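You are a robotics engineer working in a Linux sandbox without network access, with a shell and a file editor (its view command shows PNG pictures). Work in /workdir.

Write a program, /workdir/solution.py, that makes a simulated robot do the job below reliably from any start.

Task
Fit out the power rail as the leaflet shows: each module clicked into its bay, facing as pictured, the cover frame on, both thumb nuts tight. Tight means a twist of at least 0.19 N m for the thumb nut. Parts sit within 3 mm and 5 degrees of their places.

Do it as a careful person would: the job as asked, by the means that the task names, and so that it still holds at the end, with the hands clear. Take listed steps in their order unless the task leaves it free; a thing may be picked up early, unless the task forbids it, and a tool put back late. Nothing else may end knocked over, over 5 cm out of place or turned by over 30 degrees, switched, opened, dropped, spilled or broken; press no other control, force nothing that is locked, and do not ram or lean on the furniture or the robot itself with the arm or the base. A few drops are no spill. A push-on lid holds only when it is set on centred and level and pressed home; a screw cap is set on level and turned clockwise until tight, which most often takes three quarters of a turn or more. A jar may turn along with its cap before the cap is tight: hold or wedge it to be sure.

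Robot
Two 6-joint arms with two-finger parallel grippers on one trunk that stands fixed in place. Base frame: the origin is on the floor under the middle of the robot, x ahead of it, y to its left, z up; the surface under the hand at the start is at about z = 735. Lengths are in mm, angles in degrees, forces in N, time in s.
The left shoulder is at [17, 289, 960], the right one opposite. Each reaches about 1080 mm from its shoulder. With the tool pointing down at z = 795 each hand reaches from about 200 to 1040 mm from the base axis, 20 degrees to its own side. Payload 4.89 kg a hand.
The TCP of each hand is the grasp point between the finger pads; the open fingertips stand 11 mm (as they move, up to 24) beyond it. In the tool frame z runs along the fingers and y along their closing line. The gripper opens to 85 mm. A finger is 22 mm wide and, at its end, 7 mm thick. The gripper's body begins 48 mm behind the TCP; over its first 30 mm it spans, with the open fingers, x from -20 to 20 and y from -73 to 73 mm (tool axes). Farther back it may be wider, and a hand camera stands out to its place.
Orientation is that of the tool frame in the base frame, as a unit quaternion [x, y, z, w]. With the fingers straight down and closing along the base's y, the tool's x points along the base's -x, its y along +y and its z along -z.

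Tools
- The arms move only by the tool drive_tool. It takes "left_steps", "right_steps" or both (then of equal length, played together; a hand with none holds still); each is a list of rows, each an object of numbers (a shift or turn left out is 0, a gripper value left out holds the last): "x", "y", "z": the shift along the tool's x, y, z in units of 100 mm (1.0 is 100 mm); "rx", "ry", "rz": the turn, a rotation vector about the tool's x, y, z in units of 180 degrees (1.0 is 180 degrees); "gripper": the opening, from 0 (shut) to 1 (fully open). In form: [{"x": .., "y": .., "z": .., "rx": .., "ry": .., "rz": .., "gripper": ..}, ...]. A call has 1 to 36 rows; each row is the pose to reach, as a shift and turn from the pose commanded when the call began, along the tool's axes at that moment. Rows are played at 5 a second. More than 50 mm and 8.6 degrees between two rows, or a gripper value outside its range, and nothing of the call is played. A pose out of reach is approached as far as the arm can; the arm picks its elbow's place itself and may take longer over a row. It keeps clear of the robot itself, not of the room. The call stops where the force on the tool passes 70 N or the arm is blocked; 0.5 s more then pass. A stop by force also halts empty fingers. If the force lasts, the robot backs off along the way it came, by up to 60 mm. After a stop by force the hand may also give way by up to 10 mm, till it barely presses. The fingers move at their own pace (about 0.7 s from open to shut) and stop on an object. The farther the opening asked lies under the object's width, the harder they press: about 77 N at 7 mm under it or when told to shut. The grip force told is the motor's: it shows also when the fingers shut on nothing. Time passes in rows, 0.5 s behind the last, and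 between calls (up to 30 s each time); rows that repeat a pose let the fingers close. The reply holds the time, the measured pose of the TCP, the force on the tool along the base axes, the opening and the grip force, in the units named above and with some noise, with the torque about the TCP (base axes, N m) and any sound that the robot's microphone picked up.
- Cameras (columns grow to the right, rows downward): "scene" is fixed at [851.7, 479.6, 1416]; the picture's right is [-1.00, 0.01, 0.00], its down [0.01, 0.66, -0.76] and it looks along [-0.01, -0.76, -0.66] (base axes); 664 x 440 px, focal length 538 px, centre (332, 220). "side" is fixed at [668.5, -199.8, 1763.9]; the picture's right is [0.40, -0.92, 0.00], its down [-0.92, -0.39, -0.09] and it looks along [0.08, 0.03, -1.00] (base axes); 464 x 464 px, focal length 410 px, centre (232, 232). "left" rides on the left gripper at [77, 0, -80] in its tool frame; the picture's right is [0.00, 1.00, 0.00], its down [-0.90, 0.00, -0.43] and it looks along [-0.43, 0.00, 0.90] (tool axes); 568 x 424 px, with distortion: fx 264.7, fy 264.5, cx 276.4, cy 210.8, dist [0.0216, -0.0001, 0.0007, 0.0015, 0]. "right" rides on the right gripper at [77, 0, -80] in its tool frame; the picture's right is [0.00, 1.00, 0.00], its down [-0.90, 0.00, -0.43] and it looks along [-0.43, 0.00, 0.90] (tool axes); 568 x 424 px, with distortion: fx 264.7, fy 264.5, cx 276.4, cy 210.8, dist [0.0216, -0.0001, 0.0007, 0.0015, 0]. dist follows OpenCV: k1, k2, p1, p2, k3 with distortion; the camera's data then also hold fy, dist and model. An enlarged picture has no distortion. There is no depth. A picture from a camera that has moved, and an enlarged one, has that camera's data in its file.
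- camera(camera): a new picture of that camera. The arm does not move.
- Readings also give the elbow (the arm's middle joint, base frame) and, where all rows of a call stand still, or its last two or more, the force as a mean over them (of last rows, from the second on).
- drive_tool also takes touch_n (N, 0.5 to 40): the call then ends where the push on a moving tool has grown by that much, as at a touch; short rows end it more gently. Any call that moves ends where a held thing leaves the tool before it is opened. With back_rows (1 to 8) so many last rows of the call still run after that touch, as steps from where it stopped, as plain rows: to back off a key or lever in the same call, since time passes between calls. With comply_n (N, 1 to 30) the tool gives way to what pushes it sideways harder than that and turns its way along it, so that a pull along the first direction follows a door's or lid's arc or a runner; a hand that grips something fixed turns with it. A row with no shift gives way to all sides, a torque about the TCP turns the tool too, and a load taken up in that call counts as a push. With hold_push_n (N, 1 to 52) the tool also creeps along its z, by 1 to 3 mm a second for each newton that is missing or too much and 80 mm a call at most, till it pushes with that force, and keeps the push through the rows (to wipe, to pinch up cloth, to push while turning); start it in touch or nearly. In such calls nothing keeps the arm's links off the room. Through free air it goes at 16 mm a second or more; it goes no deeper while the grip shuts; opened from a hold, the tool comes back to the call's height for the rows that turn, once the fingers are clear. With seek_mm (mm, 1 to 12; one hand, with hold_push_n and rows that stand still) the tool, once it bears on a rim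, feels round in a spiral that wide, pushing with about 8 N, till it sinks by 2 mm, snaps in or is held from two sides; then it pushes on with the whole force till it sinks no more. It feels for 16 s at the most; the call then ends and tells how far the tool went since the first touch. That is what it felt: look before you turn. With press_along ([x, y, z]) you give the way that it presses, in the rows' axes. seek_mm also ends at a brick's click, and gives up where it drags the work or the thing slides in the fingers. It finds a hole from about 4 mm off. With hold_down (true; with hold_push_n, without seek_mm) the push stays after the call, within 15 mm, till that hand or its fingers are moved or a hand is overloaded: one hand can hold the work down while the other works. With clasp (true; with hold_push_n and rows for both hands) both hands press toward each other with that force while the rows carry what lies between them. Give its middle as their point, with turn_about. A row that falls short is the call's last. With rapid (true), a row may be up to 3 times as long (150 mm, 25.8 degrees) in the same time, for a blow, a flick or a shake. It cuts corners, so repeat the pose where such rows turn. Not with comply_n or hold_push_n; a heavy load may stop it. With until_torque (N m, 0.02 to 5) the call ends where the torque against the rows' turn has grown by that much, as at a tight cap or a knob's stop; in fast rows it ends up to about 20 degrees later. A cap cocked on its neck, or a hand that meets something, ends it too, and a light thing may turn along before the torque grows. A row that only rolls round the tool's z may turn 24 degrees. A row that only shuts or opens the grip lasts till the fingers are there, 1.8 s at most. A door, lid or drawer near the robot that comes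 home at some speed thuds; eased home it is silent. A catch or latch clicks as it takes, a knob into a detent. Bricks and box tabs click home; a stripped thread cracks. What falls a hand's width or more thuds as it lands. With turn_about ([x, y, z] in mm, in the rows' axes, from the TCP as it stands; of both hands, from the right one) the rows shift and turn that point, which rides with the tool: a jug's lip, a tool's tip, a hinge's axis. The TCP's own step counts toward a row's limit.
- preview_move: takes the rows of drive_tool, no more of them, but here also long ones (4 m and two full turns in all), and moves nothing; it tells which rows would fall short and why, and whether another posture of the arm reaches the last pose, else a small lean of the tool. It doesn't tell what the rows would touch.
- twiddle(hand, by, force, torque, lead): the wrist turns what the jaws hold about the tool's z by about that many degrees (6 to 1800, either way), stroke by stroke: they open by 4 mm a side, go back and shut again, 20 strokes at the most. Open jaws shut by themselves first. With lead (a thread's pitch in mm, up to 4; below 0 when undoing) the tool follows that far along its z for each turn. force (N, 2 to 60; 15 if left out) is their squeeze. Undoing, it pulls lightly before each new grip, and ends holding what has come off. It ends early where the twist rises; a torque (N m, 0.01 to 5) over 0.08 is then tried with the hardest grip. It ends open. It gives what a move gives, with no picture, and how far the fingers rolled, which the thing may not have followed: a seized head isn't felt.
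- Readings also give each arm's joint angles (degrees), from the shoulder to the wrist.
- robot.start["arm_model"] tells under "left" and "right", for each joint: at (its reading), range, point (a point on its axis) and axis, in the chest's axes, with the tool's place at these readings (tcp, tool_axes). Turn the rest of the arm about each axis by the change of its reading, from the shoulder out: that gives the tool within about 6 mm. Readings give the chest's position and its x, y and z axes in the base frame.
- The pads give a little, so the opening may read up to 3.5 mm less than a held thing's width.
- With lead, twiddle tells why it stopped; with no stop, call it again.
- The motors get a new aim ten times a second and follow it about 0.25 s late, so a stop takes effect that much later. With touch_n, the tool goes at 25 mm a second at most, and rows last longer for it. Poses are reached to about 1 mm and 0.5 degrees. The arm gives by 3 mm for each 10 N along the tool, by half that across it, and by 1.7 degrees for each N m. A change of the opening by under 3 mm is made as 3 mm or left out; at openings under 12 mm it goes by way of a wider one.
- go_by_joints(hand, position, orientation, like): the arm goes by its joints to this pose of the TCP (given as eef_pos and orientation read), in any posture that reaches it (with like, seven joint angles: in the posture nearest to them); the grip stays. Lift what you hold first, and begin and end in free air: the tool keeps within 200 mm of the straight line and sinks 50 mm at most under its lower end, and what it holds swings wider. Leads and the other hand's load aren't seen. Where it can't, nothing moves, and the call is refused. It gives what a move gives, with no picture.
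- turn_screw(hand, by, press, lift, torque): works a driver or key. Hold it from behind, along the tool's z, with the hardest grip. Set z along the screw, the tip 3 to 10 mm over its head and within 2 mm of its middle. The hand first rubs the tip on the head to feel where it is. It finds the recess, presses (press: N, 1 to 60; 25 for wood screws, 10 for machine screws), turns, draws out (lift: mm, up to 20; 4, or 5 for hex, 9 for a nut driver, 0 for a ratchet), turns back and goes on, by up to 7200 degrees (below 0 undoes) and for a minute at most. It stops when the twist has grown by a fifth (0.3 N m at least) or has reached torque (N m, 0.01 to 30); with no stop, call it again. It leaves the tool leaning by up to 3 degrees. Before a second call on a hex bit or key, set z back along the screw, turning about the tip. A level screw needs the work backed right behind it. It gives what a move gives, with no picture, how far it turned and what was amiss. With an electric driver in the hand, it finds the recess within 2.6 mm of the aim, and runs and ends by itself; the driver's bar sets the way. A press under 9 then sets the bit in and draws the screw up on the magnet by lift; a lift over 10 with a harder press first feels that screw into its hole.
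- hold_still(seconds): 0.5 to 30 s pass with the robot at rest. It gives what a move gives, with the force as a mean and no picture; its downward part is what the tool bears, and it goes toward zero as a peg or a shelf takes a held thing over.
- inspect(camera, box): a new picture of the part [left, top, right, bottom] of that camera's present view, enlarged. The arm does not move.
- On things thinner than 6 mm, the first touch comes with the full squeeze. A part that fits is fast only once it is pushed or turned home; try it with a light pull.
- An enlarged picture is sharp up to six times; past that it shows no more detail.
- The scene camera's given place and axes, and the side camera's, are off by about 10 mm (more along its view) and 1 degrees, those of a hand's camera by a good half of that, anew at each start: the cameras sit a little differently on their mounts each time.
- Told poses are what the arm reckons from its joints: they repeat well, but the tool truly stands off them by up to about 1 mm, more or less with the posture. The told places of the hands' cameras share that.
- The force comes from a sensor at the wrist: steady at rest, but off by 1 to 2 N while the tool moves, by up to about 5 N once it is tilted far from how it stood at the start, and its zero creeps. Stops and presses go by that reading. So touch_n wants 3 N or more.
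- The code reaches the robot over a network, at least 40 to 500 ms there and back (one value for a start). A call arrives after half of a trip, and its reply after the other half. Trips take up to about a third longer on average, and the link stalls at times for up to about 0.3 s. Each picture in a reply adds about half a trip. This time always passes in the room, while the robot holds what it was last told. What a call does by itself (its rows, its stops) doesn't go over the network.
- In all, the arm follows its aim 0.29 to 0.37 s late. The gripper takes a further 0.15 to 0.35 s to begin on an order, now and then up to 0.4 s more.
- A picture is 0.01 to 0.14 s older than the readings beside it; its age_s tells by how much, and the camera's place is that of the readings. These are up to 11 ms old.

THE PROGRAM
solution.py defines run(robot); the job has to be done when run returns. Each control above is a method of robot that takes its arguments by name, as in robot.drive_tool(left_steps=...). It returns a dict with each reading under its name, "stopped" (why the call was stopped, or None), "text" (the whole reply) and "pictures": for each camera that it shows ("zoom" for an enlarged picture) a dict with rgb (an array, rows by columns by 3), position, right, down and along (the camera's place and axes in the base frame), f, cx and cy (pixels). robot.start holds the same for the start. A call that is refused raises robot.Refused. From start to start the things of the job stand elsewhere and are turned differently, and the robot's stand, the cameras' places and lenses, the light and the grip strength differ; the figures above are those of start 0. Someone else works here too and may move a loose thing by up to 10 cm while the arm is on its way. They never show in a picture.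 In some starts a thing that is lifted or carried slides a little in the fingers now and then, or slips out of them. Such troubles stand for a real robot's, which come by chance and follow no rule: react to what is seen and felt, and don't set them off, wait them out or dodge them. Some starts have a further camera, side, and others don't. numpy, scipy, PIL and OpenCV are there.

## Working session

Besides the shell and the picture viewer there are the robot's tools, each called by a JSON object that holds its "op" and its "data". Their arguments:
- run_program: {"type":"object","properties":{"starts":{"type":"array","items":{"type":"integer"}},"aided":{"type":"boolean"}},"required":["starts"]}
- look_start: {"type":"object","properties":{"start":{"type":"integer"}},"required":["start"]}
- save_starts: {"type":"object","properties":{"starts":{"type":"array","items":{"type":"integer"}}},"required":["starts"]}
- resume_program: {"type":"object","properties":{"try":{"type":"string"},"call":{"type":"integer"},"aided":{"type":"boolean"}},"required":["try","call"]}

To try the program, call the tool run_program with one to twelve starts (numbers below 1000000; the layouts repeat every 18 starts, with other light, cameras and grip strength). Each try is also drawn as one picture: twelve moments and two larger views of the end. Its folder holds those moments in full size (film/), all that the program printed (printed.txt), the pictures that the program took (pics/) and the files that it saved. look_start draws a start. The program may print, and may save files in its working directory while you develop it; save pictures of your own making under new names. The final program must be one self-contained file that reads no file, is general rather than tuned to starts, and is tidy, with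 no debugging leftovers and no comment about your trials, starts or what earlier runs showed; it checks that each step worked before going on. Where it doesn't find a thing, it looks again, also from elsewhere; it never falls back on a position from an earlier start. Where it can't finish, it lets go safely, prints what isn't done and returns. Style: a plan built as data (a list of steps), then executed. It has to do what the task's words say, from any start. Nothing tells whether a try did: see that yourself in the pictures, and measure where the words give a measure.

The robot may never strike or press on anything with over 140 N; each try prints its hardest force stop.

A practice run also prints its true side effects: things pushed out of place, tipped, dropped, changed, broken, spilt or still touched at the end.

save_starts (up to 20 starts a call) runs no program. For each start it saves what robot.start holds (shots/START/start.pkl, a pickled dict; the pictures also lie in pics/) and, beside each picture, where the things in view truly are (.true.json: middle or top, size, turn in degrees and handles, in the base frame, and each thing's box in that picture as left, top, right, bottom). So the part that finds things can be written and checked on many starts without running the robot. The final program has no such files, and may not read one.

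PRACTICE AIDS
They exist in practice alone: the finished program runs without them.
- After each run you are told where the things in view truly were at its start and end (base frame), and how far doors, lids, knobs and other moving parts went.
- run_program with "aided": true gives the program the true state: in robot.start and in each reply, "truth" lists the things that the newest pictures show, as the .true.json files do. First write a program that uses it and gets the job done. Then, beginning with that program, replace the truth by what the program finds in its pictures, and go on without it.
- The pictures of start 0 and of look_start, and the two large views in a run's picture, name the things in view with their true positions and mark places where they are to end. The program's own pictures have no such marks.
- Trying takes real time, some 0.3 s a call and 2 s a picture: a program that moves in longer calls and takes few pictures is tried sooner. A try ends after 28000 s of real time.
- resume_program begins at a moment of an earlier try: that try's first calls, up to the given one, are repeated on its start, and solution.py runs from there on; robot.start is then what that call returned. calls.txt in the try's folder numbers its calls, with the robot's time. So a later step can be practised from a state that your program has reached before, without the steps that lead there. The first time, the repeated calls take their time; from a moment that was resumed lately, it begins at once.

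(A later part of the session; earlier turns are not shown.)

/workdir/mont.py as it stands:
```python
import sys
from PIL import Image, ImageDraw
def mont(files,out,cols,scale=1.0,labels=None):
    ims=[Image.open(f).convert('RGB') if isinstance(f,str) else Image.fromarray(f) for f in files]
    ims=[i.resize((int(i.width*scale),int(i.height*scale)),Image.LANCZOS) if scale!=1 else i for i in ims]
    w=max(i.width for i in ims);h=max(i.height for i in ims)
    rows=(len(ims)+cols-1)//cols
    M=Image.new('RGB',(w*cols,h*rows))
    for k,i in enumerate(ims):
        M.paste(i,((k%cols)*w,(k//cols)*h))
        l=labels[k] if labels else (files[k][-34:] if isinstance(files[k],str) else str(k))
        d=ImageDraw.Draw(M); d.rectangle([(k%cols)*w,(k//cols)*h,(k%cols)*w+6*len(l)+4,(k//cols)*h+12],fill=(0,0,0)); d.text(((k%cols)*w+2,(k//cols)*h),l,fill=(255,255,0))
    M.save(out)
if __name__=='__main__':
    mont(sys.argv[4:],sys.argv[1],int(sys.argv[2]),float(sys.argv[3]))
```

```bash
cd /workdir && cat src/f_find.py dev_run.py show.sh; ls runs | tail -20
```

```text
# ---------------------------------------------------------------- finding the things

LEVEL = (10, 10, 0.3, 0.05, 0.05, 5)
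FREE = (10, 10, 6, 10, 10, 10)
HUES = dict(red=0, yellow=50, green=125, blue=225)
SURVEY = ((120, 630), (120, 460), (120, 290), (120, 130), (350, 130), (350, 290), (350, 460), (350, 630))


def find_desk(cell):
    hands = {hand.name: hand for hand in cell.hands}
    views = [View(picture, hands.get(name)) for name, picture in cell.link.robot.start["pictures"].items()]
    for turn in (40, -80, 40):
        best, rival = scan(views, DESK.outline, pose(z=TABLE), ((200, 1100), (-1000, 600)), 10,
                           np.arange(-75, 75, 1.5), blur=1.1)[:2]
        if best[0] > max(0.2, rival[0] / 0.9):
            cell.desk = shifted(best[1], -TABLE * UP)
            cell.main = min(cell.hands, key=lambda hand: norm((cell.at(330, 430) - hand.base)[:2]))
            return
        for hand in cell.hands:
            hand.straight(hand.tool @ pose(rz=turn))
            views.append(hand.look())
    raise Retry("the desk's edge and its wall are not in sight")


def spot_rail(view, around, area, yaws):
    """Where one picture has the bare rail, however far off its camera's place is."""
    found = [guess for lift in (-24, -12, 0, 12, 24)
             for guess in scan([view], RAIL.outline, shifted(around, (RAIL.top + lift) * UP), area, 2.5, yaws)[:2]]
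    guesses = [shifted(top, -RAIL.top * UP) for _, top in sorted(found, key=first, reverse=True)[:3]]
    place, _ = best_fit([view], RAIL, guesses, (10, 10, 10, 1, 1, 3), 5)
    return fit([view], RAIL, place, (10, 10, 10, 2, 2, 3), 3)


def find_rail(cell):
    for x, y in ((330, 430), (330, 300), (330, 560), (180, 430), (180, 250)):
        cell.aim(cell.main, cell.at(x, y), 340, yaw_of(cell.desk))
        place, share = spot_rail(cell.main.look(), shifted(cell.desk, (BOARD + 16) * UP),
                                 ((x - 170, x + 170), (y - 240, y + 240)), np.arange(0, 180, 2))
        if share > 0.8:
            cell.rail = Thing("rail", on_board(place))
            return
    raise Retry("the rail is not in sight")


def calibrate(cell, hand):
    """Find how the camera truly sits on the hand, from views of the rail from all sides; gives the views."""
    corners = np.column_stack([oblong(300, 80), [10] * 4])
    views, sightings = [], []

    def misses(unknown):
        truly = carry(pose(*unknown[6:8], BOARD + 16, rz=unknown[8]), corners)
        errors = [carry(view.told @ pose(*unknown[:6]), seen) - truly for view, seen in zip(views, sightings)]
        return np.r_[np.ravel(errors), unknown[:6] / (10, 10, 20, 1, 1, 1)]

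    place, hand.mount_error = cell.rail.place, np.eye(4)
    for heading, x in ((0, 0), (70, -60), (140, 60), (-70, 60), (-140, -60)):
        cell.aim(hand, carry(place, (x, 0, RAIL.top)), 230, yaw_of(cell.desk) + heading)
        view = hand.look()
        seen, share = spot_rail(view, place, ((-35, 35), (-35, 35)), np.arange(-3, 3.1))
        if share > 0.8:
            views.append(view)
            sightings.append(carry(inv(view.camera) @ seen, corners))
            solved = least_squares(misses, [0] * 6 + [*place[:2, 3], yaw_of(place)]).x
            hand.mount_error, place = pose(*solved[:6]), pose(*solved[6:8], BOARD + 16, rz=solved[8])
    place, share = fit(views, RAIL, place, LEVEL, 2.5, hand=hand)
    hand.calibrated = len(views) > 3 and share > 0.85
    if not hand.calibrated:
        raise Retry(f"the {hand.name} camera's views of the rail don't agree")
    if hand is cell.main:
        cell.rail.place = on_board(place)
    return views


def face_rail(cell, views):
    """Turn the rail's pose so that its x runs away from the red mark."""
    def redness(place):
        mark = carry(place, RED_MARK)
        boxes = [*place @ grown(RAIL.solids, -0.8), *cell.screens(cell.rail)]
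        colours = [np.median(view.colours(mark), axis=0) for view in views if view.sees(mark, boxes).all()
                   and unit(mark[4] - view.camera[:3, 3]) @ place[:3, 1] > 0.2]
        return np.median([(red - green) / (red + green + 10) for red, green, _ in colours] or [0.28])

    plain, marked = sorted(either_way(cell.rail.place), key=redness)
    if redness(marked) - redness(plain) < 0.12:
        raise Retry("the rail's red mark is not in sight")
    cell.rail.place = marked


class Study:
    """Works out from some pictures how a part lies that is about at a place."""

    def __init__(self, cell, views, shape, guess, *without):
        self.mat, self.guess, self.others = cell.mat, guess, cell.screens(*without)
        self.views = [view for view in views if len(view.facing(placed(guess, shape.edges), self.others)) > 15]

    def fit(self, shape, guesses, slack=FREE, reach=6):
        return best_fit(self.views, shape, guesses, slack, reach, self.others)

    def lay(self, kind):
        """The pose, the share of the edges that match it, and whether it is plain which way the part faces."""
        if not self.views:
            return self.guess, 0.0, False
        if kind == "frame":
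            return *self.rest(FRAME, self.guess, 2), True
        if kind == "nut":
            place, share = self.lay_nut()
            return place, share * self.is_brass(place), True
        place, share, plain = self.lay_module(SHAPES[kind])
        return place, share * (self.colour(place) == kind), plain

    def rest(self, shape, place, doubt):
        """Lay a part flat on what is under it, if it is within some degrees of that and the pictures allow it."""
        flat = levelled(place)
        inside = -max(abs(carry(inv(self.mat.place), place[:3, 3])[:2]) - (170, 260))
        supports = [BOARD] * int(inside > -8) + [TABLE] * int(inside < 8)
        fits = [self.fit(shape, [shifted(flat, (support - lowest(flat @ shape.solids)) * UP)], LEVEL, 5)
                for support in supports]
        tilted = self.fit(shape, [place, *(rested for rested, _ in fits)], FREE, 3)
        flat = max(fits, key=second)
        return flat if flat[1] > tilted[1] - 0.03 - doubt / 300 and apart(flat[0], tilted[0])[1] < doubt else tilted

    def lay_nut(self):
        """A nut may lie on its collar, on its head, on its rim or aslant.  Its y axis is left level."""
        stances = [pose(), pose(rx=180)]
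        stances += [pose(rz=turn) @ pose(ry=tilt) for tilt in (50, 90) for turn in range(0, 360, 30)]
        place, _ = self.fit(NUT, [self.guess, *(shifted(stance, self.guess[:3, 3]) for stance in stances)])
        axis = place[:3, 2]
        return self.rest(NUT, from_axes(unit(np.cross(np.cross(UP, axis) + 1e-9, axis)), axis, place[:3, 3]), 18)

    def lay_module(self, shape):
        """A module's print tells how it lies.  Where none shows, it is on the face that is least in sight."""
        def in_sight(face):
            return max(unit(view.camera[:3, 3] - face[:3, 3]) @ face[:3, 2] for view in self.views)

        faces = [self.guess @ turn for turn in
                 (pose(), pose(rx=90), pose(ry=90), pose(rx=180), pose(rx=-90), pose(ry=-90))]
        best = 0.0, None
        for face in sorted(faces, key=lambda face: -face[2, 2]):
            for turn in (0, 90, 180, 270) if in_sight(face) > 0.3 and best[0] < 1.05 else ():
                place, share = self.fit(shape, [face @ pose(rz=turn)])
                contrast = self.print_contrast(shape, place)
                if contrast > 0.15 and share > 0.55:
                    best = max(best, (share + 0.3 * min(contrast, 1), place), key=first)
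        if best[0]:
            return *self.rest(shape, best[1], 7), True
        place, share = self.rest(BLOCK, self.fit(BLOCK, faces[:3])[0], 7)
        return min(place, place @ pose(rx=180), key=in_sight), share, False

    def print_contrast(self, shape, place):
        """How well a module's white stripe, or an outlet's dark earth pin, shows where the pose puts it."""
        y, inside, outside, shade = (-8.55, 1, 6.5, -1) if shape is OUTLET else (-17.8, 8, 17, 1)
        points = carry(place, [(x, y, 19) for x in (-inside, 0, inside, -outside, outside)] + [(0, -13.4, 19)])
        contrasts = []
        for view in self.views:
            if unit(view.camera[:3, 3] - points[0]) @ place[:3, 2] > 0.25 and view.sees(points, self.others).all():
                shades = shade * np.log(10 + view.colours(points).min(1).clip(0))
                contrasts.append(np.median(shades[:3]) - shades[3:].max())
        return np.mean(contrasts or [0.0])

    def colours(self, points, boxes):
        return np.concatenate([view.colours(points)[view.sees(points, [*boxes, *self.others])] for view in self.views])

    def colour(self, place):
        points = [np.roll((side * half, a, b), axis) for axis, half in enumerate((22, 22, 19))
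                  for side in (-1, 1) for a in (-13, 13) for b in (-13, 13)]
        colours = self.colours(carry(place, points), place @ grown(BLOCK.solids, -0.8))
        if not len(colours):
            return None
        hue, saturation, _ = cv2.cvtColor(colours[None].clip(1) / 255, cv2.COLOR_RGB2HSV)[0].T
        if np.percentile(saturation, 85) < 0.42:
            return "white"
        return max(HUES, key=lambda kind: saturation @ (abs((hue - HUES[kind] + 180) % 360 - 180) < 25))

    def is_brass(self, place):
        colours = self.colours(carry(place, np.column_stack([disc(7, sides=8), [2.5] * 8])), ())
        return len(colours) > 0 and np.percentile(yellowness(colours), 30) > 0.38


def spot(cell, views, shape, heights, yaws, others):
    """The best place for one of the large things, with its top at one of the heights."""
    best = np.eye(4), 0.0
    for height in heights:
        found = scan(views, shape.outline, shifted(cell.desk, height * UP), WORK_AREA, 2.5, yaws, others)
        guesses = [shifted(top, -shape.top * UP) for _, top in found[:5]]
        best = max(best, best_fit(views, shape, guesses, LEVEL, 5, others), key=second)
        if best[1] > 0.8:
            break
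    return best


def find_parts(cell, views):
    """List the parts that lie loose on the desk; tells whether that is all of them."""
    wanted = Counter(seat.kind for seat in SEATS[len(cell.fitted):])
    cell.loose = []

    def is_free(solids):
        return clearance(solids, np.array([*cell.screens(), *cell.desk @ FURNITURE[1:]])) > -7

    def note(kind, guess):
        if wanted[kind]:
            place, share, plain = Study(cell, views, SHAPES[kind], guess).lay(kind)
            if share > (0.55 if plain else 0.72) and is_free(place @ SHAPES[kind].solids):
                wanted[kind] -= 1
                cell.loose.append(Thing(kind, place))

    def guesses(kinds, heights, search):
        for height in heights:
            found = [guess for view in views if any(wanted[kind] for kind in kinds)
                     for guess in search(view, shifted(cell.desk, height * UP))]
            for score, guess in sorted(found, key=first, reverse=True)[:40]:
                if score > 0.28 and any(wanted[kind] for kind in kinds):
                    yield guess

    def squares(view, origin):
        return scan([view], BLOCK.outline, origin, WORK_AREA, 2, np.arange(0, 90, 7.5), cell.screens(), 0.9)

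    def spots(view, origin):
        return brass_spots(view, origin, WORK_AREA, cell.screens())

    if wanted["frame"]:
        heights = (BOARD + 14, TABLE + 14, BOARD + 30, BOARD + 46, BOARD + 60, BOARD + 72)
        note("frame", spot(cell, views, FRAME, heights, np.arange(0, 180, 1.5), cell.screens())[0])
    for top in guesses(("white", *HUES), (BOARD + 34, BOARD + 55, BOARD + 78), squares):
        study = Study(cell, views, BLOCK, shifted(top, -BLOCK.top * UP))
        if study.views and is_free(study.guess @ BLOCK.solids):
            place, share = study.fit(BLOCK, [study.guess])
            if share > 0.58:
                note(study.colour(place), place)
    for guess in guesses(("nut",), (BOARD + 5, BOARD + 35, BOARD + 55), spots):
        if is_free(guess @ grown(NUT.solids, 6)):
            note("nut", guess)
    return not +wanted


def sighting(cell, views, number):
    """Where the pictures show a part in or just over its seat, in that seat's axes; None if they don't."""
    kind, place = SEATS[number].kind, cell.rail.place @ SEATS[number].pose
    study = Study(cell, views, SHAPES[kind], place, *cell.loose, *cell.fitted[number:])
    guesses = [shifted(place, lift * UP) for lift in (0, 4, 8)]
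    seen, share = study.fit(SHAPES[kind], guesses, (0.7, 0.7, 5, 0.2, 0.2, 0.5), 3)
    if share < 0.5:
        return None
    if kind == "frame":
        bare, covered = (fit(views, assembly(count), cell.rail.place, LEVEL, 3)[1] for count in (number, number + 1))
        agrees = covered > bare
    else:
        agrees = study.is_brass(seen) if kind == "nut" else study.colour(seen) == kind
    return inv(place) @ seen if agrees else None


def note_next_seat(cell, views):
    """Count the next part as fitted if the pictures show it in its seat."""
    number = len(cell.fitted)
    seen = sighting(cell, views, number) if number < len(SEATS) else None
    if seen is not None and seen[2, 3] < SEATS[number].home:
        cell.fitted.append(Thing(SEATS[number].kind, cell.rail.place @ SEATS[number].pose))


def survey(cell):
    """Look over the whole desk and find everything anew; looks again from elsewhere while parts are missing."""
    hand, views = cell.main, []
    cell.take_over(hand)
    for _ in range(2):
        heading = yaw_of(cell.desk) + next(cell.headings)
        for x, y in SURVEY:
            cell.aim(hand, cell.at(x, y), 300, heading, 18)
            views.append(hand.look())
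        shape = assembly(len(cell.fitted))
        place, share = fit(views, shape, cell.rail.place, LEVEL, 6)
        if share < 0.75:
            yaws = yaw_of(inv(cell.desk) @ place) + np.arange(-45, 45, 1.5)
            place, share = max((place, share), spot(cell, views, shape, (BOARD + 32,), yaws, ()), key=second)
        if share < 0.55:
            continue
        cell.rail.place, rail = on_board(place), place @ shape.solids
        cell.desk = fit(views, DESK, cell.desk, (20, 20, 0.01, 0.01, 0.01, 2), 20, rail)[0]
        cell.mat = Thing("mat", spot(cell, views, MAT, (BOARD,), np.arange(-12, 12.1), rail)[0])
        note_next_seat(cell, views)
        if find_parts(cell, views):
            break
    if share < 0.55:
        raise Retry("the rail is not in sight")
    return views


def examine(cell, thing):
    """Take a loose part's pose from close looks at two sides or more; tells whether it is plain how it faces."""
    hand, views = cell.nearest(thing), []
    cell.take_over(hand)
    toward = math.degrees(math.atan2(*(thing.middle - hand.base)[1::-1]))
    for heading in (-60, 60, 180, 0):
        if thing.kind == "frame":
            cell.aim(hand, carry(thing.place, (110 * (-1) ** len(views), 0, 0)), 230, toward + heading)
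            views.append(hand.look())
        else:
            cell.aim(hand, thing.middle, 200, toward + heading, 30)
            views.append(hand.look(thing.middle))
        if len(views) > 1:
            place, share, plain = Study(cell, views, thing.shape, thing.place, thing).lay(thing.kind)
            if share < 0.55:
                raise Retry(f"the {thing.kind} part is no longer where it was")
            thing.place = place
            if plain and share > 0.75:
                break
    return plain


def track(cell, view, thing):
    """Correct the pose of something on the desk by one picture."""
    shape, own = (assembly(len(cell.fitted)), cell.built()) if thing is cell.rail else (thing.shape, [thing])
    others = [*cell.screens(*own), *view.hand.load]
    place, share = fit([view], shape, thing.place, (10, 10, 0.3, 0.3, 0.3, 5), 5, others)
    if share < 0.53:
        raise Retry(f"the {thing.kind} part is no longer where it was")
    thing.place = on_board(place) if thing is cell.rail else place


def look_at_rail(cell):
    cell.take_over(cell.main)
    cell.aim(cell.main, cell.rail.middle, 260, yaw_of(cell.desk))
    view = cell.main.look()
    track(cell, view, cell.rail)
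    return view


# ---- development only
import pickle, time, traceback
LOG=[]; TAG=['']; OUT=open('dev.txt','w'); N=[0]; CELL=[None]
def note(*a):
    print(f"[{N[0]} {CELL[0].link.readings.get('time_s',0):.0f}s]" if CELL[0] else '',*a,file=OUT,flush=True)
_view_init=View.__init__
def _vi(self,picture,hand=None):
    _view_init(self,picture,hand)
    if hand is not None:
        p=dict(picture); p['rgb']=cv2.imencode('.png',p['rgb'],[cv2.IMWRITE_PNG_COMPRESSION,1])[1]
        c=CELL[0]; self.n=N[0]
        LOG.append(dict(picture=p,hand=hand.name,n=N[0],readings={k:v for k,v in hand.link.readings.items() if k not in('pictures','text','truth','arm_model')},err=hand.mount_error.copy(),truth=getattr(hand.link,'truth',None),tag=TAG[0],state=state(c)))
View.__init__=_vi
def state(c):
    return dict(desk=c.desk,mat=c.mat and c.mat.place,rail=c.rail and c.rail.place,home=c.rail_home,loose=[(t.kind,t.place) for t in c.loose],fitted=[(t.kind,s.pose) for t,s in zip(c.fitted,SEATS)],main=c.main.name,
      hands={h.name:dict(err=h.mount_error,cal=h.calibrated,held=h.held and (h.held.kind,c.loose.index(h.held) if h.held in c.loose else -1),hold=h.hold,span=h.span) for h in c.hands})
_call=Link.call
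def _c(self,control,**a):
    r=_call(self,control,**a); N[0]+=1
    if r.get('pictures') and r.get('truth'): self.truth=r['truth']
    opts={k:(np.round(v,2).tolist()) for k,v in a.items() if k not in('left_steps','right_steps','camera','box')}
    side='left' if 'left_steps' in a else 'right'
    if 'left_eef_pos' in r and (opts or r.get('stopped') or r.get('heard')):
        note('   ',side[0],opts,'->',r[side+'_eef_pos'],'F',r[side+'_ft_force'],'M',r[side+'_moment'],'w',r[side+'_grip_width'],r.get('stopped') or '',r.get('heard') or '', ' | '.join(l for l in r['text'].split('\n') if ':' not in l[:25])[:300])
    return r
Link.call=_c
def versus(kind,place):
    T=[t for t in getattr(CELL[0].link,'truth',None) or () if {'rail':'power rail','frame':'cover frame','nut':'thumb nut'}.get(kind,kind+' ') in t['name'] and (kind in('rail','frame','nut') or 'module' in t['name'])]
    mid=carry(place,(0,0,13)) if kind=='rail' else place[:3,3]
    if not T: return f'{kind} at {mid.round(1)} yaw {yaw_of(place):.1f} tilt {tilt_of(place):.1f}'
    t=min(T,key=lambda t:norm(mid-t['centre']))
    return f"{kind} at {mid.round(1)} err {(mid-t['centre']).round(1)} yaw {yaw_of(place):.1f}/{t['yaw']} tilt {tilt_of(place):.1f}/{t['tilt']}"
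def wrap(name,after):
    f=globals()[name]
    def g(*a,**k):
        try: r=f(*a,**k)
        except Retry as e:
            note(name,'RETRY',e); raise
        m=after(r,*a,**k)
        if m: note(name,m)
        return r
    globals()[name]=g
_fit=fit; SH=[0]
def fit(*a,**k):
    r=_fit(*a,**k); SH[0]=r[1]; return r
_bf=best_fit
def best_fit(*a,**k):
    r=_bf(*a,**k); SH[0]=BS[0]=r[1]; return r
BS=[0]
wrap('examine',lambda r,c,t,*a:versus(t.kind,t.place))
wrap('track',lambda r,c,v,t,*a:versus(t.kind,t.place)+f' sh {SH[0]:.2f}')
wrap('check_hold',lambda r,h,*a:versus(h.held.kind,h.tool@h.hold)+f' sh {SH[0]:.2f} w {h.read("grip_width")}')
wrap('sighting',lambda r,c,v,n:f'{None if r is None else r[:3,3].round(1)} sh {BS[0]:.2f} '+versus(SEATS[n].kind,c.rail.place@SEATS[n].pose@(np.eye(4) if r is None else r)))
wrap('tighten',lambda r,h:f'{r} M {h.read("moment")}')
wrap('survey',lambda r,c,*a:'\n      '.join(['']+[versus(t.kind,t.place) for t in [c.rail,*c.loose]]))
wrap('take',lambda r,c,t,h,g,*a:f'{t.kind} {h.name} lean {180-tilt_of(h.tool):.0f} cost {g.cost} w {h.read("grip_width")}/{g.width} j {h.joints.round()}')
wrap('release',lambda r,h,*a:'ok')
_attempt=attempt
def attempt(cell,name,*a):
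    CELL[0]=cell; TAG[0]=name; note('=====',name)
    STATES.append((N[0],name,state(cell)))
    return _attempt(cell,name,*a)
STATES=[]
_run=run
def run(robot):
    try: _run(robot)
    except Exception:
        traceback.print_exc(); note(traceback.format_exc())
    finally:
        note('cpu',time.process_time())
        pickle.dump(dict(start=robot.start,log=LOG,states=STATES),open('log.pkl','wb'))
#!/bin/bash
# show.sh run from to
sed -E "s/(right|left) joints allow[^|]*//; s/stopped in row ([0-9]+) \((right|left) hand\)/STOP\1/; s/the force on the tool changed by as much as was asked/touch/; s/; the commanded pose (is now the measured one|now lies on the row.s line, as far along as the tool got)//g; s/\| STOP.*//; s/'press_along': \[[^]]*\],? ?//; s/\.0,/,/g; s/  +/ /g" runs/$1/dev.txt | awk -v a=$2 -v b=$3 '{if(match($0,/^\[[0-9]+ /)){n=substr($0,2,RLENGTH-2)+0} if(n>=a&&n<=b)print}' | cut -c1-${4:-260}
009_start16
009_start2
009_start3
009_start4
009_start5
009_start9
010_start0
010_start15
010_start16
010_start4
010_start5
010_start8
011_start0
012_start0
012_start2
012_start6
013_start0
013_start15
013_start16
013_start8
```

```bash
cd /workdir && ./show.sh 013_start8 315 470 230; cat runs/013_start8/printed.txt
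```

```text
[316 712s] check_hold frame at [ 700.2 -324.6 822.4] err [-1.8 0.4 0.4] yaw 90.4/-89.0 tilt 0.0/0 sh 0.96 w 32.6
[318 719s] r {'touch_n': 4} -> [686.5, -163.7, 763.9] F [-0.2, -1.4, -1.0] M [0.13, -0.25, 0.07] w 32.6 STOP23: touch | stopped in row 23 (right hand): the force on the tool changed by as much as was asked
[320 723s] release ok
[324 732s] examine frame at [ 699.7 -323.5 741.9] err [-0.3 -0.5 -0.1] yaw 90.1/-90.0 tilt 0.0/0
[326 739s] track frame at [ 699.4 -322.7 741.9] err [-0.6 0.3 -0.1] yaw 90.1/-90.0 tilt 0.1/0 sh 0.94
[328 745s] r {'touch_n': 10} -> [699.1, -247.9, 756.3] F [-0.2, 0.3, -0.3] M [-0.05, -0.03, -0.01] w 70.1 
[332 752s] take frame right lean 1 cost 0 w 57.9/58 j [ 4. 41. 95. 136. 90. 94.]
[334 755s] check_hold frame at [ 699.5 -322.3 822.9] err [-0.5 0.7 1.9] yaw 90.2/-90.0 tilt 0.6/0 sh 0.94 w 57.9
[337 763s] check_hold frame at [ 874.7 -148.7 821.9] err [ 0.7 -0.7 1.9] yaw -77.8/102.0 tilt 0.4/1 sh 0.83 w 57.9
[337 763s] track rail at [ 874.9 -148.5 772. ] err [-0.1 1.5 0. ] yaw -77.9/-78.0 tilt 0.0/0 sh 0.97
[339 766s] r {'touch_n': 6} -> [890.4, -222.2, 827.7] F [-0.1, -0.4, -1.6] M [-0.02, -0.04, -0.01] w 57.9 
[343 773s] r {'touch_n': 4} -> [890.8, -221.5, 823.8] F [-0.5, 0, 1.0] M [-0.01, -0.06, -0.03] w 57.9 STOP5: touch | stopped in row 5 (right hand): the force on the tool changed by as much as was asked
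[344 776s] r {'hold_push_n': 12, } -> [890.7, -221.4, 823.8] F [-0.8, 0.2, 12.1] M [0.31, -0.01, -0.04] w 57.9 
[345 778s] r {'hold_push_n': 4, } -> [890, -221.5, 823.8] F [-0.3, -0.3, 2.6] M [0.27, 0.02, -0.06] w 57.9 
[346 784s] r {'hold_push_n': 12, 'seek_mm': 2.5} -> [891.7, -222.8, 808.1] F [-0.4, -0.6, 0.6] M [0.11, -0.02, 0.0] w 57.9 STOP12: it sank and bears again, or is held from two sides | the right tool went since the first touch: [1.
[347 787s] r {'hold_push_n': 4, } -> [891.7, -222.8, 808.1] F [-0.1, -0.3, 3.7] M [-0.07, 0.07, -0.01] w 57.9 
[349 791s] release ok
[351 795s] track rail at [ 875.8 -149. 772. ] err [0.8 1. 0. ] yaw -77.9/-78.0 tilt 0.0/0 sh 0.73
[351 795s] sighting [0.1 0.1 7.7] sh 0.62 frame at [ 875.9 -149.1 789.7] err [-0.1 0.9 0.7] yaw -77.0/102.0 tilt 0.1/2
[367 822s] sighting [ 0.3 -0.8 10.9] sh 0.60 frame at [ 874.6 -150.1 792.9] err [-1.4 -0.1 3.9] yaw -77.2/102.0 tilt 0.4/2
[384 873s] sighting [ 0.6 -0.6 10.2] sh 0.59 frame at [ 874.7 -150.3 792.2] err [-1.3 -0.3 3.2] yaw -77.2/102.0 tilt 0.5/2
[384 873s] survey 
 rail at [ 875.2 -149.6 772. ] err [0.2 0.4 0. ] yaw -77.7/-78.0 tilt 0.0/0
 nut at [708.1 -93.1 743. ] err [-0.9 0.9 -0. ] yaw 168.4/-136.0 tilt 0.0/0
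 nut at [856. 66.4 750.9] err [-0. 0.4 -0.1] yaw 42.5/131.0 tilt 0.0/0
[400 926s] sighting [0.6 0.8 2.6] sh 0.60 frame at [ 875.9 -149.8 784.6] err [-0.1 0.2 -4.4] yaw -77.5/102.0 tilt 0.1/2
[400 926s] survey 
 rail at [ 874.9 -149.4 772. ] err [-0.1 0.6 0. ] yaw -77.9/-78.0 tilt 0.0/0
 nut at [708.6 -93.7 743. ] err [-0.4 0.3 -0. ] yaw -174.4/-136.0 tilt 0.0/0
 nut at [856. 66. 751.] err [0. 0. 0.] yaw 94.7/131.0 tilt 0.0/0
[400 926s] ===== tighten the first thumb nut
[405 948s] examine nut at [855.7 66.3 751. ] err [-0.3 0.3 -0. ] yaw 46.4/131.0 tilt 0.0/0
[408 959s] track nut at [855.8 65.7 751. ] err [-0.2 -0.3 -0. ] yaw 46.1/131.0 tilt 0.0/0 sh 1.00
[410 966s] l {'touch_n': 10} -> [855.4, 66.2, 771.0] F [0.3, 1, 0.6] M [-0.16, 0.06, -0.01] w 37.8 
[414 973s] take nut left lean 0 cost 0 w 25.6/25 j [ 15. 66. 43. 108. 90. -59.]
[416 975s] check_hold nut at [855.5 66.1 823. ] err [0.5 0.1 0. ] yaw 46.1/131.0 tilt 0.3/0 sh 0.88 w 25.6
[418 977s] check_hold nut at [841.4 6.4 822.6] err [ 0.4 -0.6 -0.4] yaw 42.2/127.0 tilt 0.5/1 sh 0.77 w 25.6
[418 977s] track rail at [ 875.2 -151.3 772. ] err [ 0.2 -1.3 0. ] yaw -77.8/-78.0 tilt 0.0/0 sh 0.88
[420 981s] l {'touch_n': 6} -> [841.2, 5, 833.8] F [0.5, 0.9, 0.1] M [-0.14, 0.09, -0.01] w 25.6 
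[424 987s] l {'touch_n': 4} -> [841.3, 5.2, 829.0] F [-0.1, 0.8, 1.2] M [-0.12, -0.02, -0.01] w 25.6 STOP5: touch | stopped in row 5 (left hand): the force on the tool changed by as much as was asked
[425 990s] l {'hold_push_n': 9, } -> [841.4, 5.1, 828.9] F [-1.7, 1.6, 7.7] M [-0.09, 0.01, 0.0] w 25.6 
[426 993s] l {'hold_push_n': 4, } -> [841.5, 5.1, 828.9] F [-0.7, 1, 4.6] M [-0.1, 0, 0.0] w 25.3 
[427 998s] l {'hold_push_n': 9, 'seek_mm': 2.5} -> [841.7, 7.1, 822.7] F [0, 0.5, 1.3] M [-0.17, -0.02, -0.01] w 25.3 STOP12: it sank and bears again, or is held from two sides | the left tool went since the first touch: [0.3, 2.1
[428 1000s] l {'hold_push_n': 4, } -> [841.7, 7.1, 822.7] F [-0.1, 0.8, 3.0] M [-0.13, 0.01, 0.0] w 25.3 
[430 1004s] release ok
[431 1004s] sighting [-0.1 0.3 4.1] sh 0.90 nut at [841.7 5.3 801.1] err [-0.3 -1.7 -1.9] yaw -77.8/126.0 tilt 0.0/0
[434 1015s] sighting [-0.8 0.4 6.9] sh 0.67 nut at [841.6 6. 803.9] err [-0.4 -1. 0.9] yaw -77.8/126.0 tilt 0.0/0
[436 1019s] r {'touch_n': 8} -> [841.3, 5.3, 820.7] F [-0.5, -0.3, 0.1] M [0.06, -0.05, -0.01] w 37.8 
[441 1033s] r {'until_torque': 0.1} -> [841.7, 7.3, 819.5] F [0.8, 5.1, -0.6] M [0.13, -0.04, 0.02] w 25.6 
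[448 1052s] r {'until_torque': 0.1} -> [841.3, 6.3, 818.9] F [-0.6, -0.5, -0.1] M [0.11, -0.06, -0.01] w 25.6 
[455 1071s] r {'until_torque': 0.1} -> [841.6, 6.8, 819.3] F [-0.8, -0.6, -0.2] M [0.06, -0.12, -0.01] w 25.6 
[462 1090s] r {'until_torque': 0.1} -> [841.9, 7.1, 820.1] F [-1.5, 1.6, -0.2] M [0.16, -0.09, 0.01] w 25.6 
[469 1110s] r {'until_torque': 0.1} -> [841.6, 6.5, 820.2] F [-0.4, -0.5, -0.3] M [0.08, -0.04, -0.01] w 25.6 
put on the cover frame: the frame part isn't seen down in its place
put on the cover frame: no frame part is in sight
tighten the first thumb nut: the nut is tight but not down on the frame
tighten the second thumb nut: the nut part won't go into its place
tighten the second thumb nut: the nut part won't go into its place
tighten the second thumb nut: the nut part won't go into its place
tighten the second thumb nut: the nut part won't go into its place
tighten the second thumb nut: the nut part won't go into its place
tighten the second thumb nut: the nut part won't go into its place
tighten the second thumb nut: the nut part won't go into its place
tighten the second thumb nut: the nut part won't go into its place
Not done: tighten the second thumb nut; put the rail back; take the hands away
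```

```bash
cd /workdir && for s in 0 15 16; do echo == $s; grep -n "=====" runs/013_start$s/dev.txt; done; cat devv.py
```

```text
== 0
1:[0 0s] ===== find the rail and the parts
14:[42 107s] ===== bring the rail within reach
30:[80 199s] ===== click in the red switch module
46:[109 256s] ===== click in the first white outlet module
62:[140 324s] ===== click in the second white outlet module
86:[189 428s] ===== click in the blue charger module
110:[238 530s] ===== click in the yellow network module
134:[291 655s] ===== click in the green video module
150:[320 719s] ===== put on the cover frame
175:[372 836s] ===== tighten the first thumb nut
201:[473 1073s] ===== tighten the second thumb nut
236:[600 1371s] ===== put the rail back
244:[618 1413s] ===== take the hands away
== 15
1:[0 0s] ===== find the rail and the parts
15:[57 131s] ===== bring the rail within reach
23:[71 165s] ===== click in the red switch module
39:[100 219s] ===== click in the first white outlet module
55:[129 271s] ===== click in the second white outlet module
79:[182 383s] ===== click in the blue charger module
95:[211 438s] ===== click in the yellow network module
111:[242 500s] ===== click in the green video module
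127:[271 552s] ===== put on the cover frame
144:[302 621s] ===== tighten the first thumb nut
170:[399 838s] ===== tighten the second thumb nut
197:[506 1075s] ===== put the rail back
198:[506 1075s] ===== take the hands away
== 16
1:[0 0s] ===== find the rail and the parts
14:[42 112s] ===== bring the rail within reach
22:[60 161s] ===== click in the red switch module
38:[89 225s] ===== click in the first white outlet module
62:[138 339s] ===== click in the second white outlet module
78:[167 405s] ===== click in the blue charger module
102:[217 517s] ===== click in the yellow network module
118:[246 580s] ===== click in the green video module
142:[297 698s] ===== put on the cover frame
167:[349 820s] ===== tighten the first thumb nut
193:[446 1063s] ===== tighten the second thumb nut
232:[580 1397s] ===== put the rail back
240:[598 1444s] ===== take the hands away
from core import *
import pickle,json,glob,time
from mont import mont
class R: Refused=Exception
def startviews(s):
    r=R(); r.start=pickle.load(open(f'shots/{s}/start.pkl','rb')); L=Link(r); H={n:Hand(n,L) for n in('left','right')}
    return {c:View(p,H.get(c)) for c,p in r.start['pictures'].items()},H
def draw(v,edges,boxes=(),scale=1,col=(255,0,255),im=None):
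    if im is None: im=cv2.resize(np.clip(v.image,0,255).astype(np.uint8),None,fx=scale,fy=scale,interpolation=cv2.INTER_CUBIC)
    e=v.facing(edges,list(boxes))
    for u in v.project(e[:,0]): cv2.circle(im,tuple(np.rint(((u+.5)*scale-.5)*16).astype(int)),12,col,-1,cv2.LINE_AA,4)
    return im
def truths(s):
    T={}
    for f in sorted(glob.glob(f'shots/{s}/pics/*.true.json')):
        for t in json.load(open(f))['things']: T[(t['name'],tuple(t['centre']))]=t
    return list(T.values())
def load(run):
    d=pickle.load(open(f'runs/{run}/log.pkl','rb')); r=R(); r.start=d['start']; c=Cell(r); H={h.name:h for h in c.hands}
    out=[]
    for e in d['log']:
        c.link.readings=e['readings']; p=dict(e['picture']); p['rgb']=cv2.imdecode(p['rgb'],1)
        v=View(p,H[e['hand']]); v.tag=e['tag']; v.truth=e['truth']; v.err=e['err']; v.tool=H[e['hand']].tool; out.append(v)
    c.desk=d.get('desk')
    return c,d,out
def truedesk(s):
    T=[t for t in truths(s%18) if t['name']=='red porch'][0]
    return pose(*T['centre'][:2],rz=T['yaw']+90)@pose(-197,-757)
RUN9=[0,2,3,4,5,9,10,12,13,14,15,16]
def loadc(s):
    c,d,V=load(f'009_start{s}'); res,rails=pickle.load(open('errs9.pkl','rb'))
    for h in c.hands: h.mount_error=res[s,h.name]; h.calibrated=True
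    c.main=V[0].hand
    c.rail=Thing('rail',rails[s,c.main.name])
    return c,d,V
def rect(v,P,xr,yr,k=4):
    xs=np.arange(xr[0],xr[1],1/k); ys=np.arange(yr[1],yr[0],-1/k)
    g=carry(P,np.stack([*np.meshgrid(xs,ys),np.zeros((len(ys),len(xs)))],2))
    return np.clip(v.sample(v.project(g)),0,255).astype(np.uint8)
def tpose(t): return pose(*t['centre'],rz=t['yaw'])
def crop(v,P,edges,boxes,half=45,px=300):
    u=v.project(P[:3,3]); k=norm(v.camera[:3,3]-P[:3,3])/v.lens[0,0]; h=half/k; sc=px/(2*h)
    M=np.array([[sc,0,-(u[0]-h)*sc],[0,sc,-(u[1]-h)*sc]])
    im=cv2.warpAffine(np.clip(v.image,0,255).astype(np.uint8),M,(px,px),flags=cv2.INTER_CUBIC)
    e=v.facing(placed(P,edges),list(boxes))
    for q in v.project(e[:,0])@M[:,:2].T+M[:,2]: cv2.circle(im,tuple(np.rint(q*16).astype(int)),16,(255,0,255),-1,cv2.LINE_AA,4)
    return im
def loadrun(run):
    d=pickle.load(open(f'runs/{run}/log.pkl','rb')); return d
def restore(d,e):
    """cell and view as they were at a logged picture"""
    r=R(); r.start=d['start']; c=Cell(r); st=e['state']; c.link.readings=e['readings']; H={h.name:h for h in c.hands}
    c.desk=st['desk']; c.mat=st['mat'] is not None and Thing('mat',st['mat']) or None; c.rail=st['rail'] is not None and Thing('rail',st['rail']) or None; c.rail_home=st['home']
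    c.loose=[Thing(*t) for t in st['loose']]; c.fitted=[Thing(k,c.rail.place@s) for k,s in st['fitted']]; c.main=H[st['main']]
    for n,h in st['hands'].items():
        H[n].mount_error=h['err']; H[n].calibrated=h['cal']; H[n].hold=h['hold']; H[n].span=h['span']
        if h['held']: H[n].held=c.loose[h['held'][1]] if h['held'][1]>=0 else c.rail
    p=dict(e['picture']); p['rgb']=cv2.imdecode(p['rgb'],1); v=View(p,H[e['hand']]); v.truth=e['truth']; v.n=e['n']
    return c,v
def truth_of(e,kind,mid):
    T=[t for t in e['truth'] or () if {'rail':'power rail','frame':'cover frame','nut':'thumb nut'}.get(kind,kind+' ') in t['name'] and 'leaflet' not in t['name'] and (kind in('rail','frame','nut') or 'module' in t['name'])]
    return min(T,key=lambda t:norm(mid-t['centre'])) if T else None
def tool_of(e):
    r=e['readings']; h=e['hand']; return pose(*r[h+'_eef_pos'],*Rotation.from_quat(r[h+'_orientation']).as_rotvec(degrees=True))
```

```bash
cd /workdir && ./show.sh 013_start0 350 400 230; echo; ./show.sh 013_start15 280 312 230; echo;  ./show.sh 013_start16 328 352 230
```

```text
[350 791s] r {'touch_n': 10} -> [686, -238.8, 757.2] F [-0.8, -0.5, -0.2] M [0.07, -0.08, -0.02] w 69.9 
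[354 798s] take frame right lean 0 cost 0 w 58.0/58 j [ 4. 40. 97. 137. 90. -86.]
[356 800s] check_hold frame at [ 686.3 -163.3 821.6] err [ 0.3 -0.3 0.6] yaw 90.5/-89.0 tilt 0.3/0 sh 0.92 w 58.0
[358 806s] check_hold frame at [ 884.9 -179.5 821.6] err [-0.1 0.5 0.6] yaw -78.1/102.0 tilt 0.3/0 sh 0.96 w 58.0
[358 806s] track rail at [ 885.5 -179.6 772. ] err [ 0.5 -0.6 0. ] yaw -77.8/-78.0 tilt 0.0/0 sh 0.97
[360 810s] r {'touch_n': 6} -> [869.1, -106.3, 828.3] F [0.5, -0.3, -1.0] M [0.11, 0.1, 0.01] w 58.0 
[364 817s] r {'touch_n': 4} -> [868.8, -106.3, 811.5] F [-0.1, 0, 1.1] M [-0.01, 0.01, -0.06] w 58.0 STOP9: touch | stopped in row 9 (right hand): the force on the tool changed by as much as was asked
[365 820s] r {'hold_push_n': 12, } -> [868.9, -106.3, 811.5] F [-2.8, -1.2, 10.9] M [0.02, 0.05, -0.06] w 58.0 
[366 822s] r {'hold_push_n': 4, } -> [869, -106.3, 811.5] F [-0.1, -0.4, 2.9] M [0.05, 0.01, -0.05] w 58.0 
[367 826s] r {'hold_push_n': 12, 'seek_mm': 2.5} -> [870.2, -105.5, 797.5] F [0.1, -0.2, 1.2] M [0.02, 0.03, -0.02] w 58.0 STOP12: it sank and bears again, or is held from two sides | the right tool went since the first touch: [0.
[368 828s] r {'hold_push_n': 4, } -> [870.2, -105.5, 797.5] F [0.9, -0.2, 2.0] M [-0.03, -0.01, 0.03] w 58.0 
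[370 832s] release ok
[372 836s] track rail at [ 885.6 -179. 772. ] err [ 0.6 -0. 0. ] yaw -77.9/-78.0 tilt 0.0/0 sh 0.81
[372 836s] sighting [0.2 0.3 0.3] sh 0.86 frame at [ 885.9 -179.2 782.3] err [-0.1 -0.2 0.3] yaw -77.8/102.0 tilt 0.1/0
[372 836s] ===== tighten the first thumb nut
[376 844s] examine nut at [ 758.4 -158.7 750.9] err [ 0.4 0.3 -0.1] yaw -154.9/2.0 tilt 0.0/0
[379 853s] track nut at [ 758.4 -159. 750.9] err [ 0.4 -0. -0.1] yaw -155.1/2.0 tilt 0.0/0 sh 0.92
[381 859s] r {'touch_n': 10} -> [757.5, -159, 771.2] F [-0.7, 0.9, 1.3] M [-0.11, -0.08, 0.02] w 37.7 
[385 866s] take nut right lean 0 cost 0 w 25.2/25 j [ 10. 48. 78. 126. 90. 105.]
[387 868s] check_hold nut at [ 758.3 -158.8 823.3] err [ 0.3 0.2 -0.7] yaw -155.3/2.0 tilt 0.2/0 sh 0.95 w 25.2
[390 876s] check_hold nut at [851.1 -22.6 823.1] err [ 0.1 0.4 -0.9] yaw 41.9/-160.0 tilt 0.1/0 sh 0.83 w 25.2
[390 876s] track rail at [ 885.2 -179. 772. ] err [ 0.2 -0. 0. ] yaw -78.0/-78.0 tilt 0.0/0 sh 0.88
[392 880s] r {'touch_n': 6} -> [852.2, -22.8, 834.2] F [-0.4, -0.7, -0.4] M [0.1, -0.03, -0.01] w 25.2 
[396 886s] r {'touch_n': 4} -> [852, -22.4, 827.3] F [0.2, -0.1, -1.6] M [0.02, 0.04, 0.0] w 25.2 STOP5: touch | stopped in row 5 (right hand): the force on the tool changed by as much as was asked
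[397 890s] r {'hold_push_n': 9, } -> [851.8, -22.6, 822.1] F [-1.3, -0.8, 6.9] M [-0.03, 0.15, -0.01] w 25.2 
[398 892s] r {'hold_push_n': 4, } -> [851.8, -22.6, 822.1] F [-0.9, -0.9, 3.6] M [0.06, 0.07, -0.01] w 25.2 
[400 896s] release ok

[280 576s] l {'touch_n': 10} -> [865.5, 597.6, 766.0] F [-0.1, -0.3, 0.4] M [0.05, 0, 0.02] w 70.5 
[284 582s] take frame left lean 1 cost 0 w 58.5/58 j [-22. 59. 58. 116. 90. -67.]
[286 584s] check_hold frame at [916.9 543.7 822.8] err [-1.1 -0.3 0.8] yaw 134.3/-45.0 tilt 0.6/0 sh 0.81 w 58.5
[288 586s] check_hold frame at [840.8 468.2 822.9] err [-1.2 0.2 0.9] yaw 129.5/-50.0 tilt 0.3/1 sh 0.91 w 58.5
[288 586s] track rail at [841. 467.1 772. ] err [-0. 0.1 0. ] yaw -51.0/-51.0 tilt 0.0/0 sh 0.97
[290 590s] l {'touch_n': 6} -> [793.9, 526.2, 828.1] F [-0.7, 0, -0.4] M [0.08, -0.04, 0.02] w 58.5 
[294 596s] l {'touch_n': 4} -> [793.5, 525.2, 816.2] F [0.9, -0.2, 0.5] M [0.13, 0.26, -0.09] w 58.5 STOP8: touch | stopped in row 8 (left hand): the force on the tool changed by as much as was asked
[295 599s] l {'hold_push_n': 12, } -> [793.7, 525.3, 814.8] F [-0.1, -1.2, 12.3] M [0.2, 0.63, -0.05] w 58.5 
[296 601s] l {'hold_push_n': 4, } -> [793.2, 525.4, 810.0] F [0.2, 0.6, 1.4] M [-0.21, 0.03, -0.09] w 58.5 
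[297 612s] l {'hold_push_n': 12, 'seek_mm': 2.5} -> [793.2, 526.9, 797.8] F [0.1, -0.4, 0.6] M [0.12, -0.02, -0.02] w 58.0 STOP12: it sank and bears again, or is held from two sides | the left tool went since the first touch: [-0.
[298 614s] l {'hold_push_n': 4, } -> [793.3, 526.8, 797.8] F [0.4, -0.7, 2.5] M [0.01, -0.03, -0.06] w 58.0 
[300 617s] release ok
[302 621s] track rail at [841.4 467.8 772. ] err [0.4 0.8 0. ] yaw -50.9/-51.0 tilt 0.0/0 sh 0.79
[302 621s] sighting [-0.5 0.3 -0.1] sh 0.71 frame at [841.3 468.3 781.9] err [ 0.3 0.3 -0.1] yaw -50.9/-51.0 tilt 0.1/0
[302 621s] ===== tighten the first thumb nut
[306 630s] examine nut at [693.1 303.9 743. ] err [ 0.1 -0.1 0. ] yaw -39.9/-28.0 tilt 0.0/0
[308 634s] track nut at [693.1 303.4 743. ] err [ 0.1 -0.6 0. ] yaw -40.0/-28.0 tilt 0.0/0 sh 0.73
[310 640s] l {'touch_n': 10} -> [693, 303.2, 763.6] F [0.1, -0.9, 1.0] M [0.12, 0.03, 0.01] w 37.2 

[331 781s] take frame right lean 0 cost 0 w 58.0/58 j [ 11. 44. 90. 134. 90. -79.]
[333 783s] check_hold frame at [701.5 -83. 822.7] err [0.5 0. 0.7] yaw 89.6/-90.0 tilt 0.1/0 sh 0.98 w 58.0
[335 787s] check_hold frame at [ 890. -224.2 822.2] err [ 0. -0.2 0.2] yaw 90.6/-89.0 tilt 0.1/0 sh 0.92 w 58.0
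[335 787s] track rail at [ 890.5 -224.3 772. ] err [-0.5 0.7 0. ] yaw -89.5/-90.0 tilt 0.0/0 sh 0.99
[337 791s] r {'touch_n': 6} -> [891.7, -298.7, 827.4] F [-1, 0.8, -0.5] M [-0.19, -0.14, 0.02] w 58.0 
[341 799s] r {'touch_n': 4} -> [891.7, -298.8, 811.0] F [-1, 0.3, 1.2] M [-0.06, -0.08, 0.0] w 58.0 STOP10: touch | stopped in row 10 (right hand): the force on the tool changed by as much as was asked
[342 802s] r {'hold_push_n': 12, } -> [891.8, -298.8, 811.0] F [-3.7, 0, 11.5] M [-0.02, -0.02, 0.05] w 58.0 
[343 805s] r {'hold_push_n': 4, } -> [891.9, -298.8, 811.0] F [-0.6, 0.4, 3.2] M [-0.1, -0.08, 0.02] w 58.0 
[344 810s] r {'hold_push_n': 12, 'seek_mm': 2.5} -> [891.8, -299.4, 797.0] F [-1.8, -0.4, 1.4] M [0.22, -0.21, 0.1] w 58.0 STOP12: it sank and bears again, or is held from two sides | the right tool went since the first touch: [0,
[345 812s] r {'hold_push_n': 4, } -> [891.8, -299.4, 797.0] F [-0.7, -0.3, 1.7] M [0.08, -0.2, 0.01] w 58.0 
[347 816s] release ok
[349 820s] track rail at [ 891.4 -224.2 772. ] err [0.4 0.8 0. ] yaw -89.6/-90.0 tilt 0.0/0 sh 0.77
[349 820s] sighting [-0.3 -0. 0.1] sh 0.75 frame at [ 891.4 -223.9 782.1] err [0.4 0.1 0.1] yaw -89.6/-90.0 tilt 0.1/0
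[349 820s] ===== tighten the first thumb nut
```

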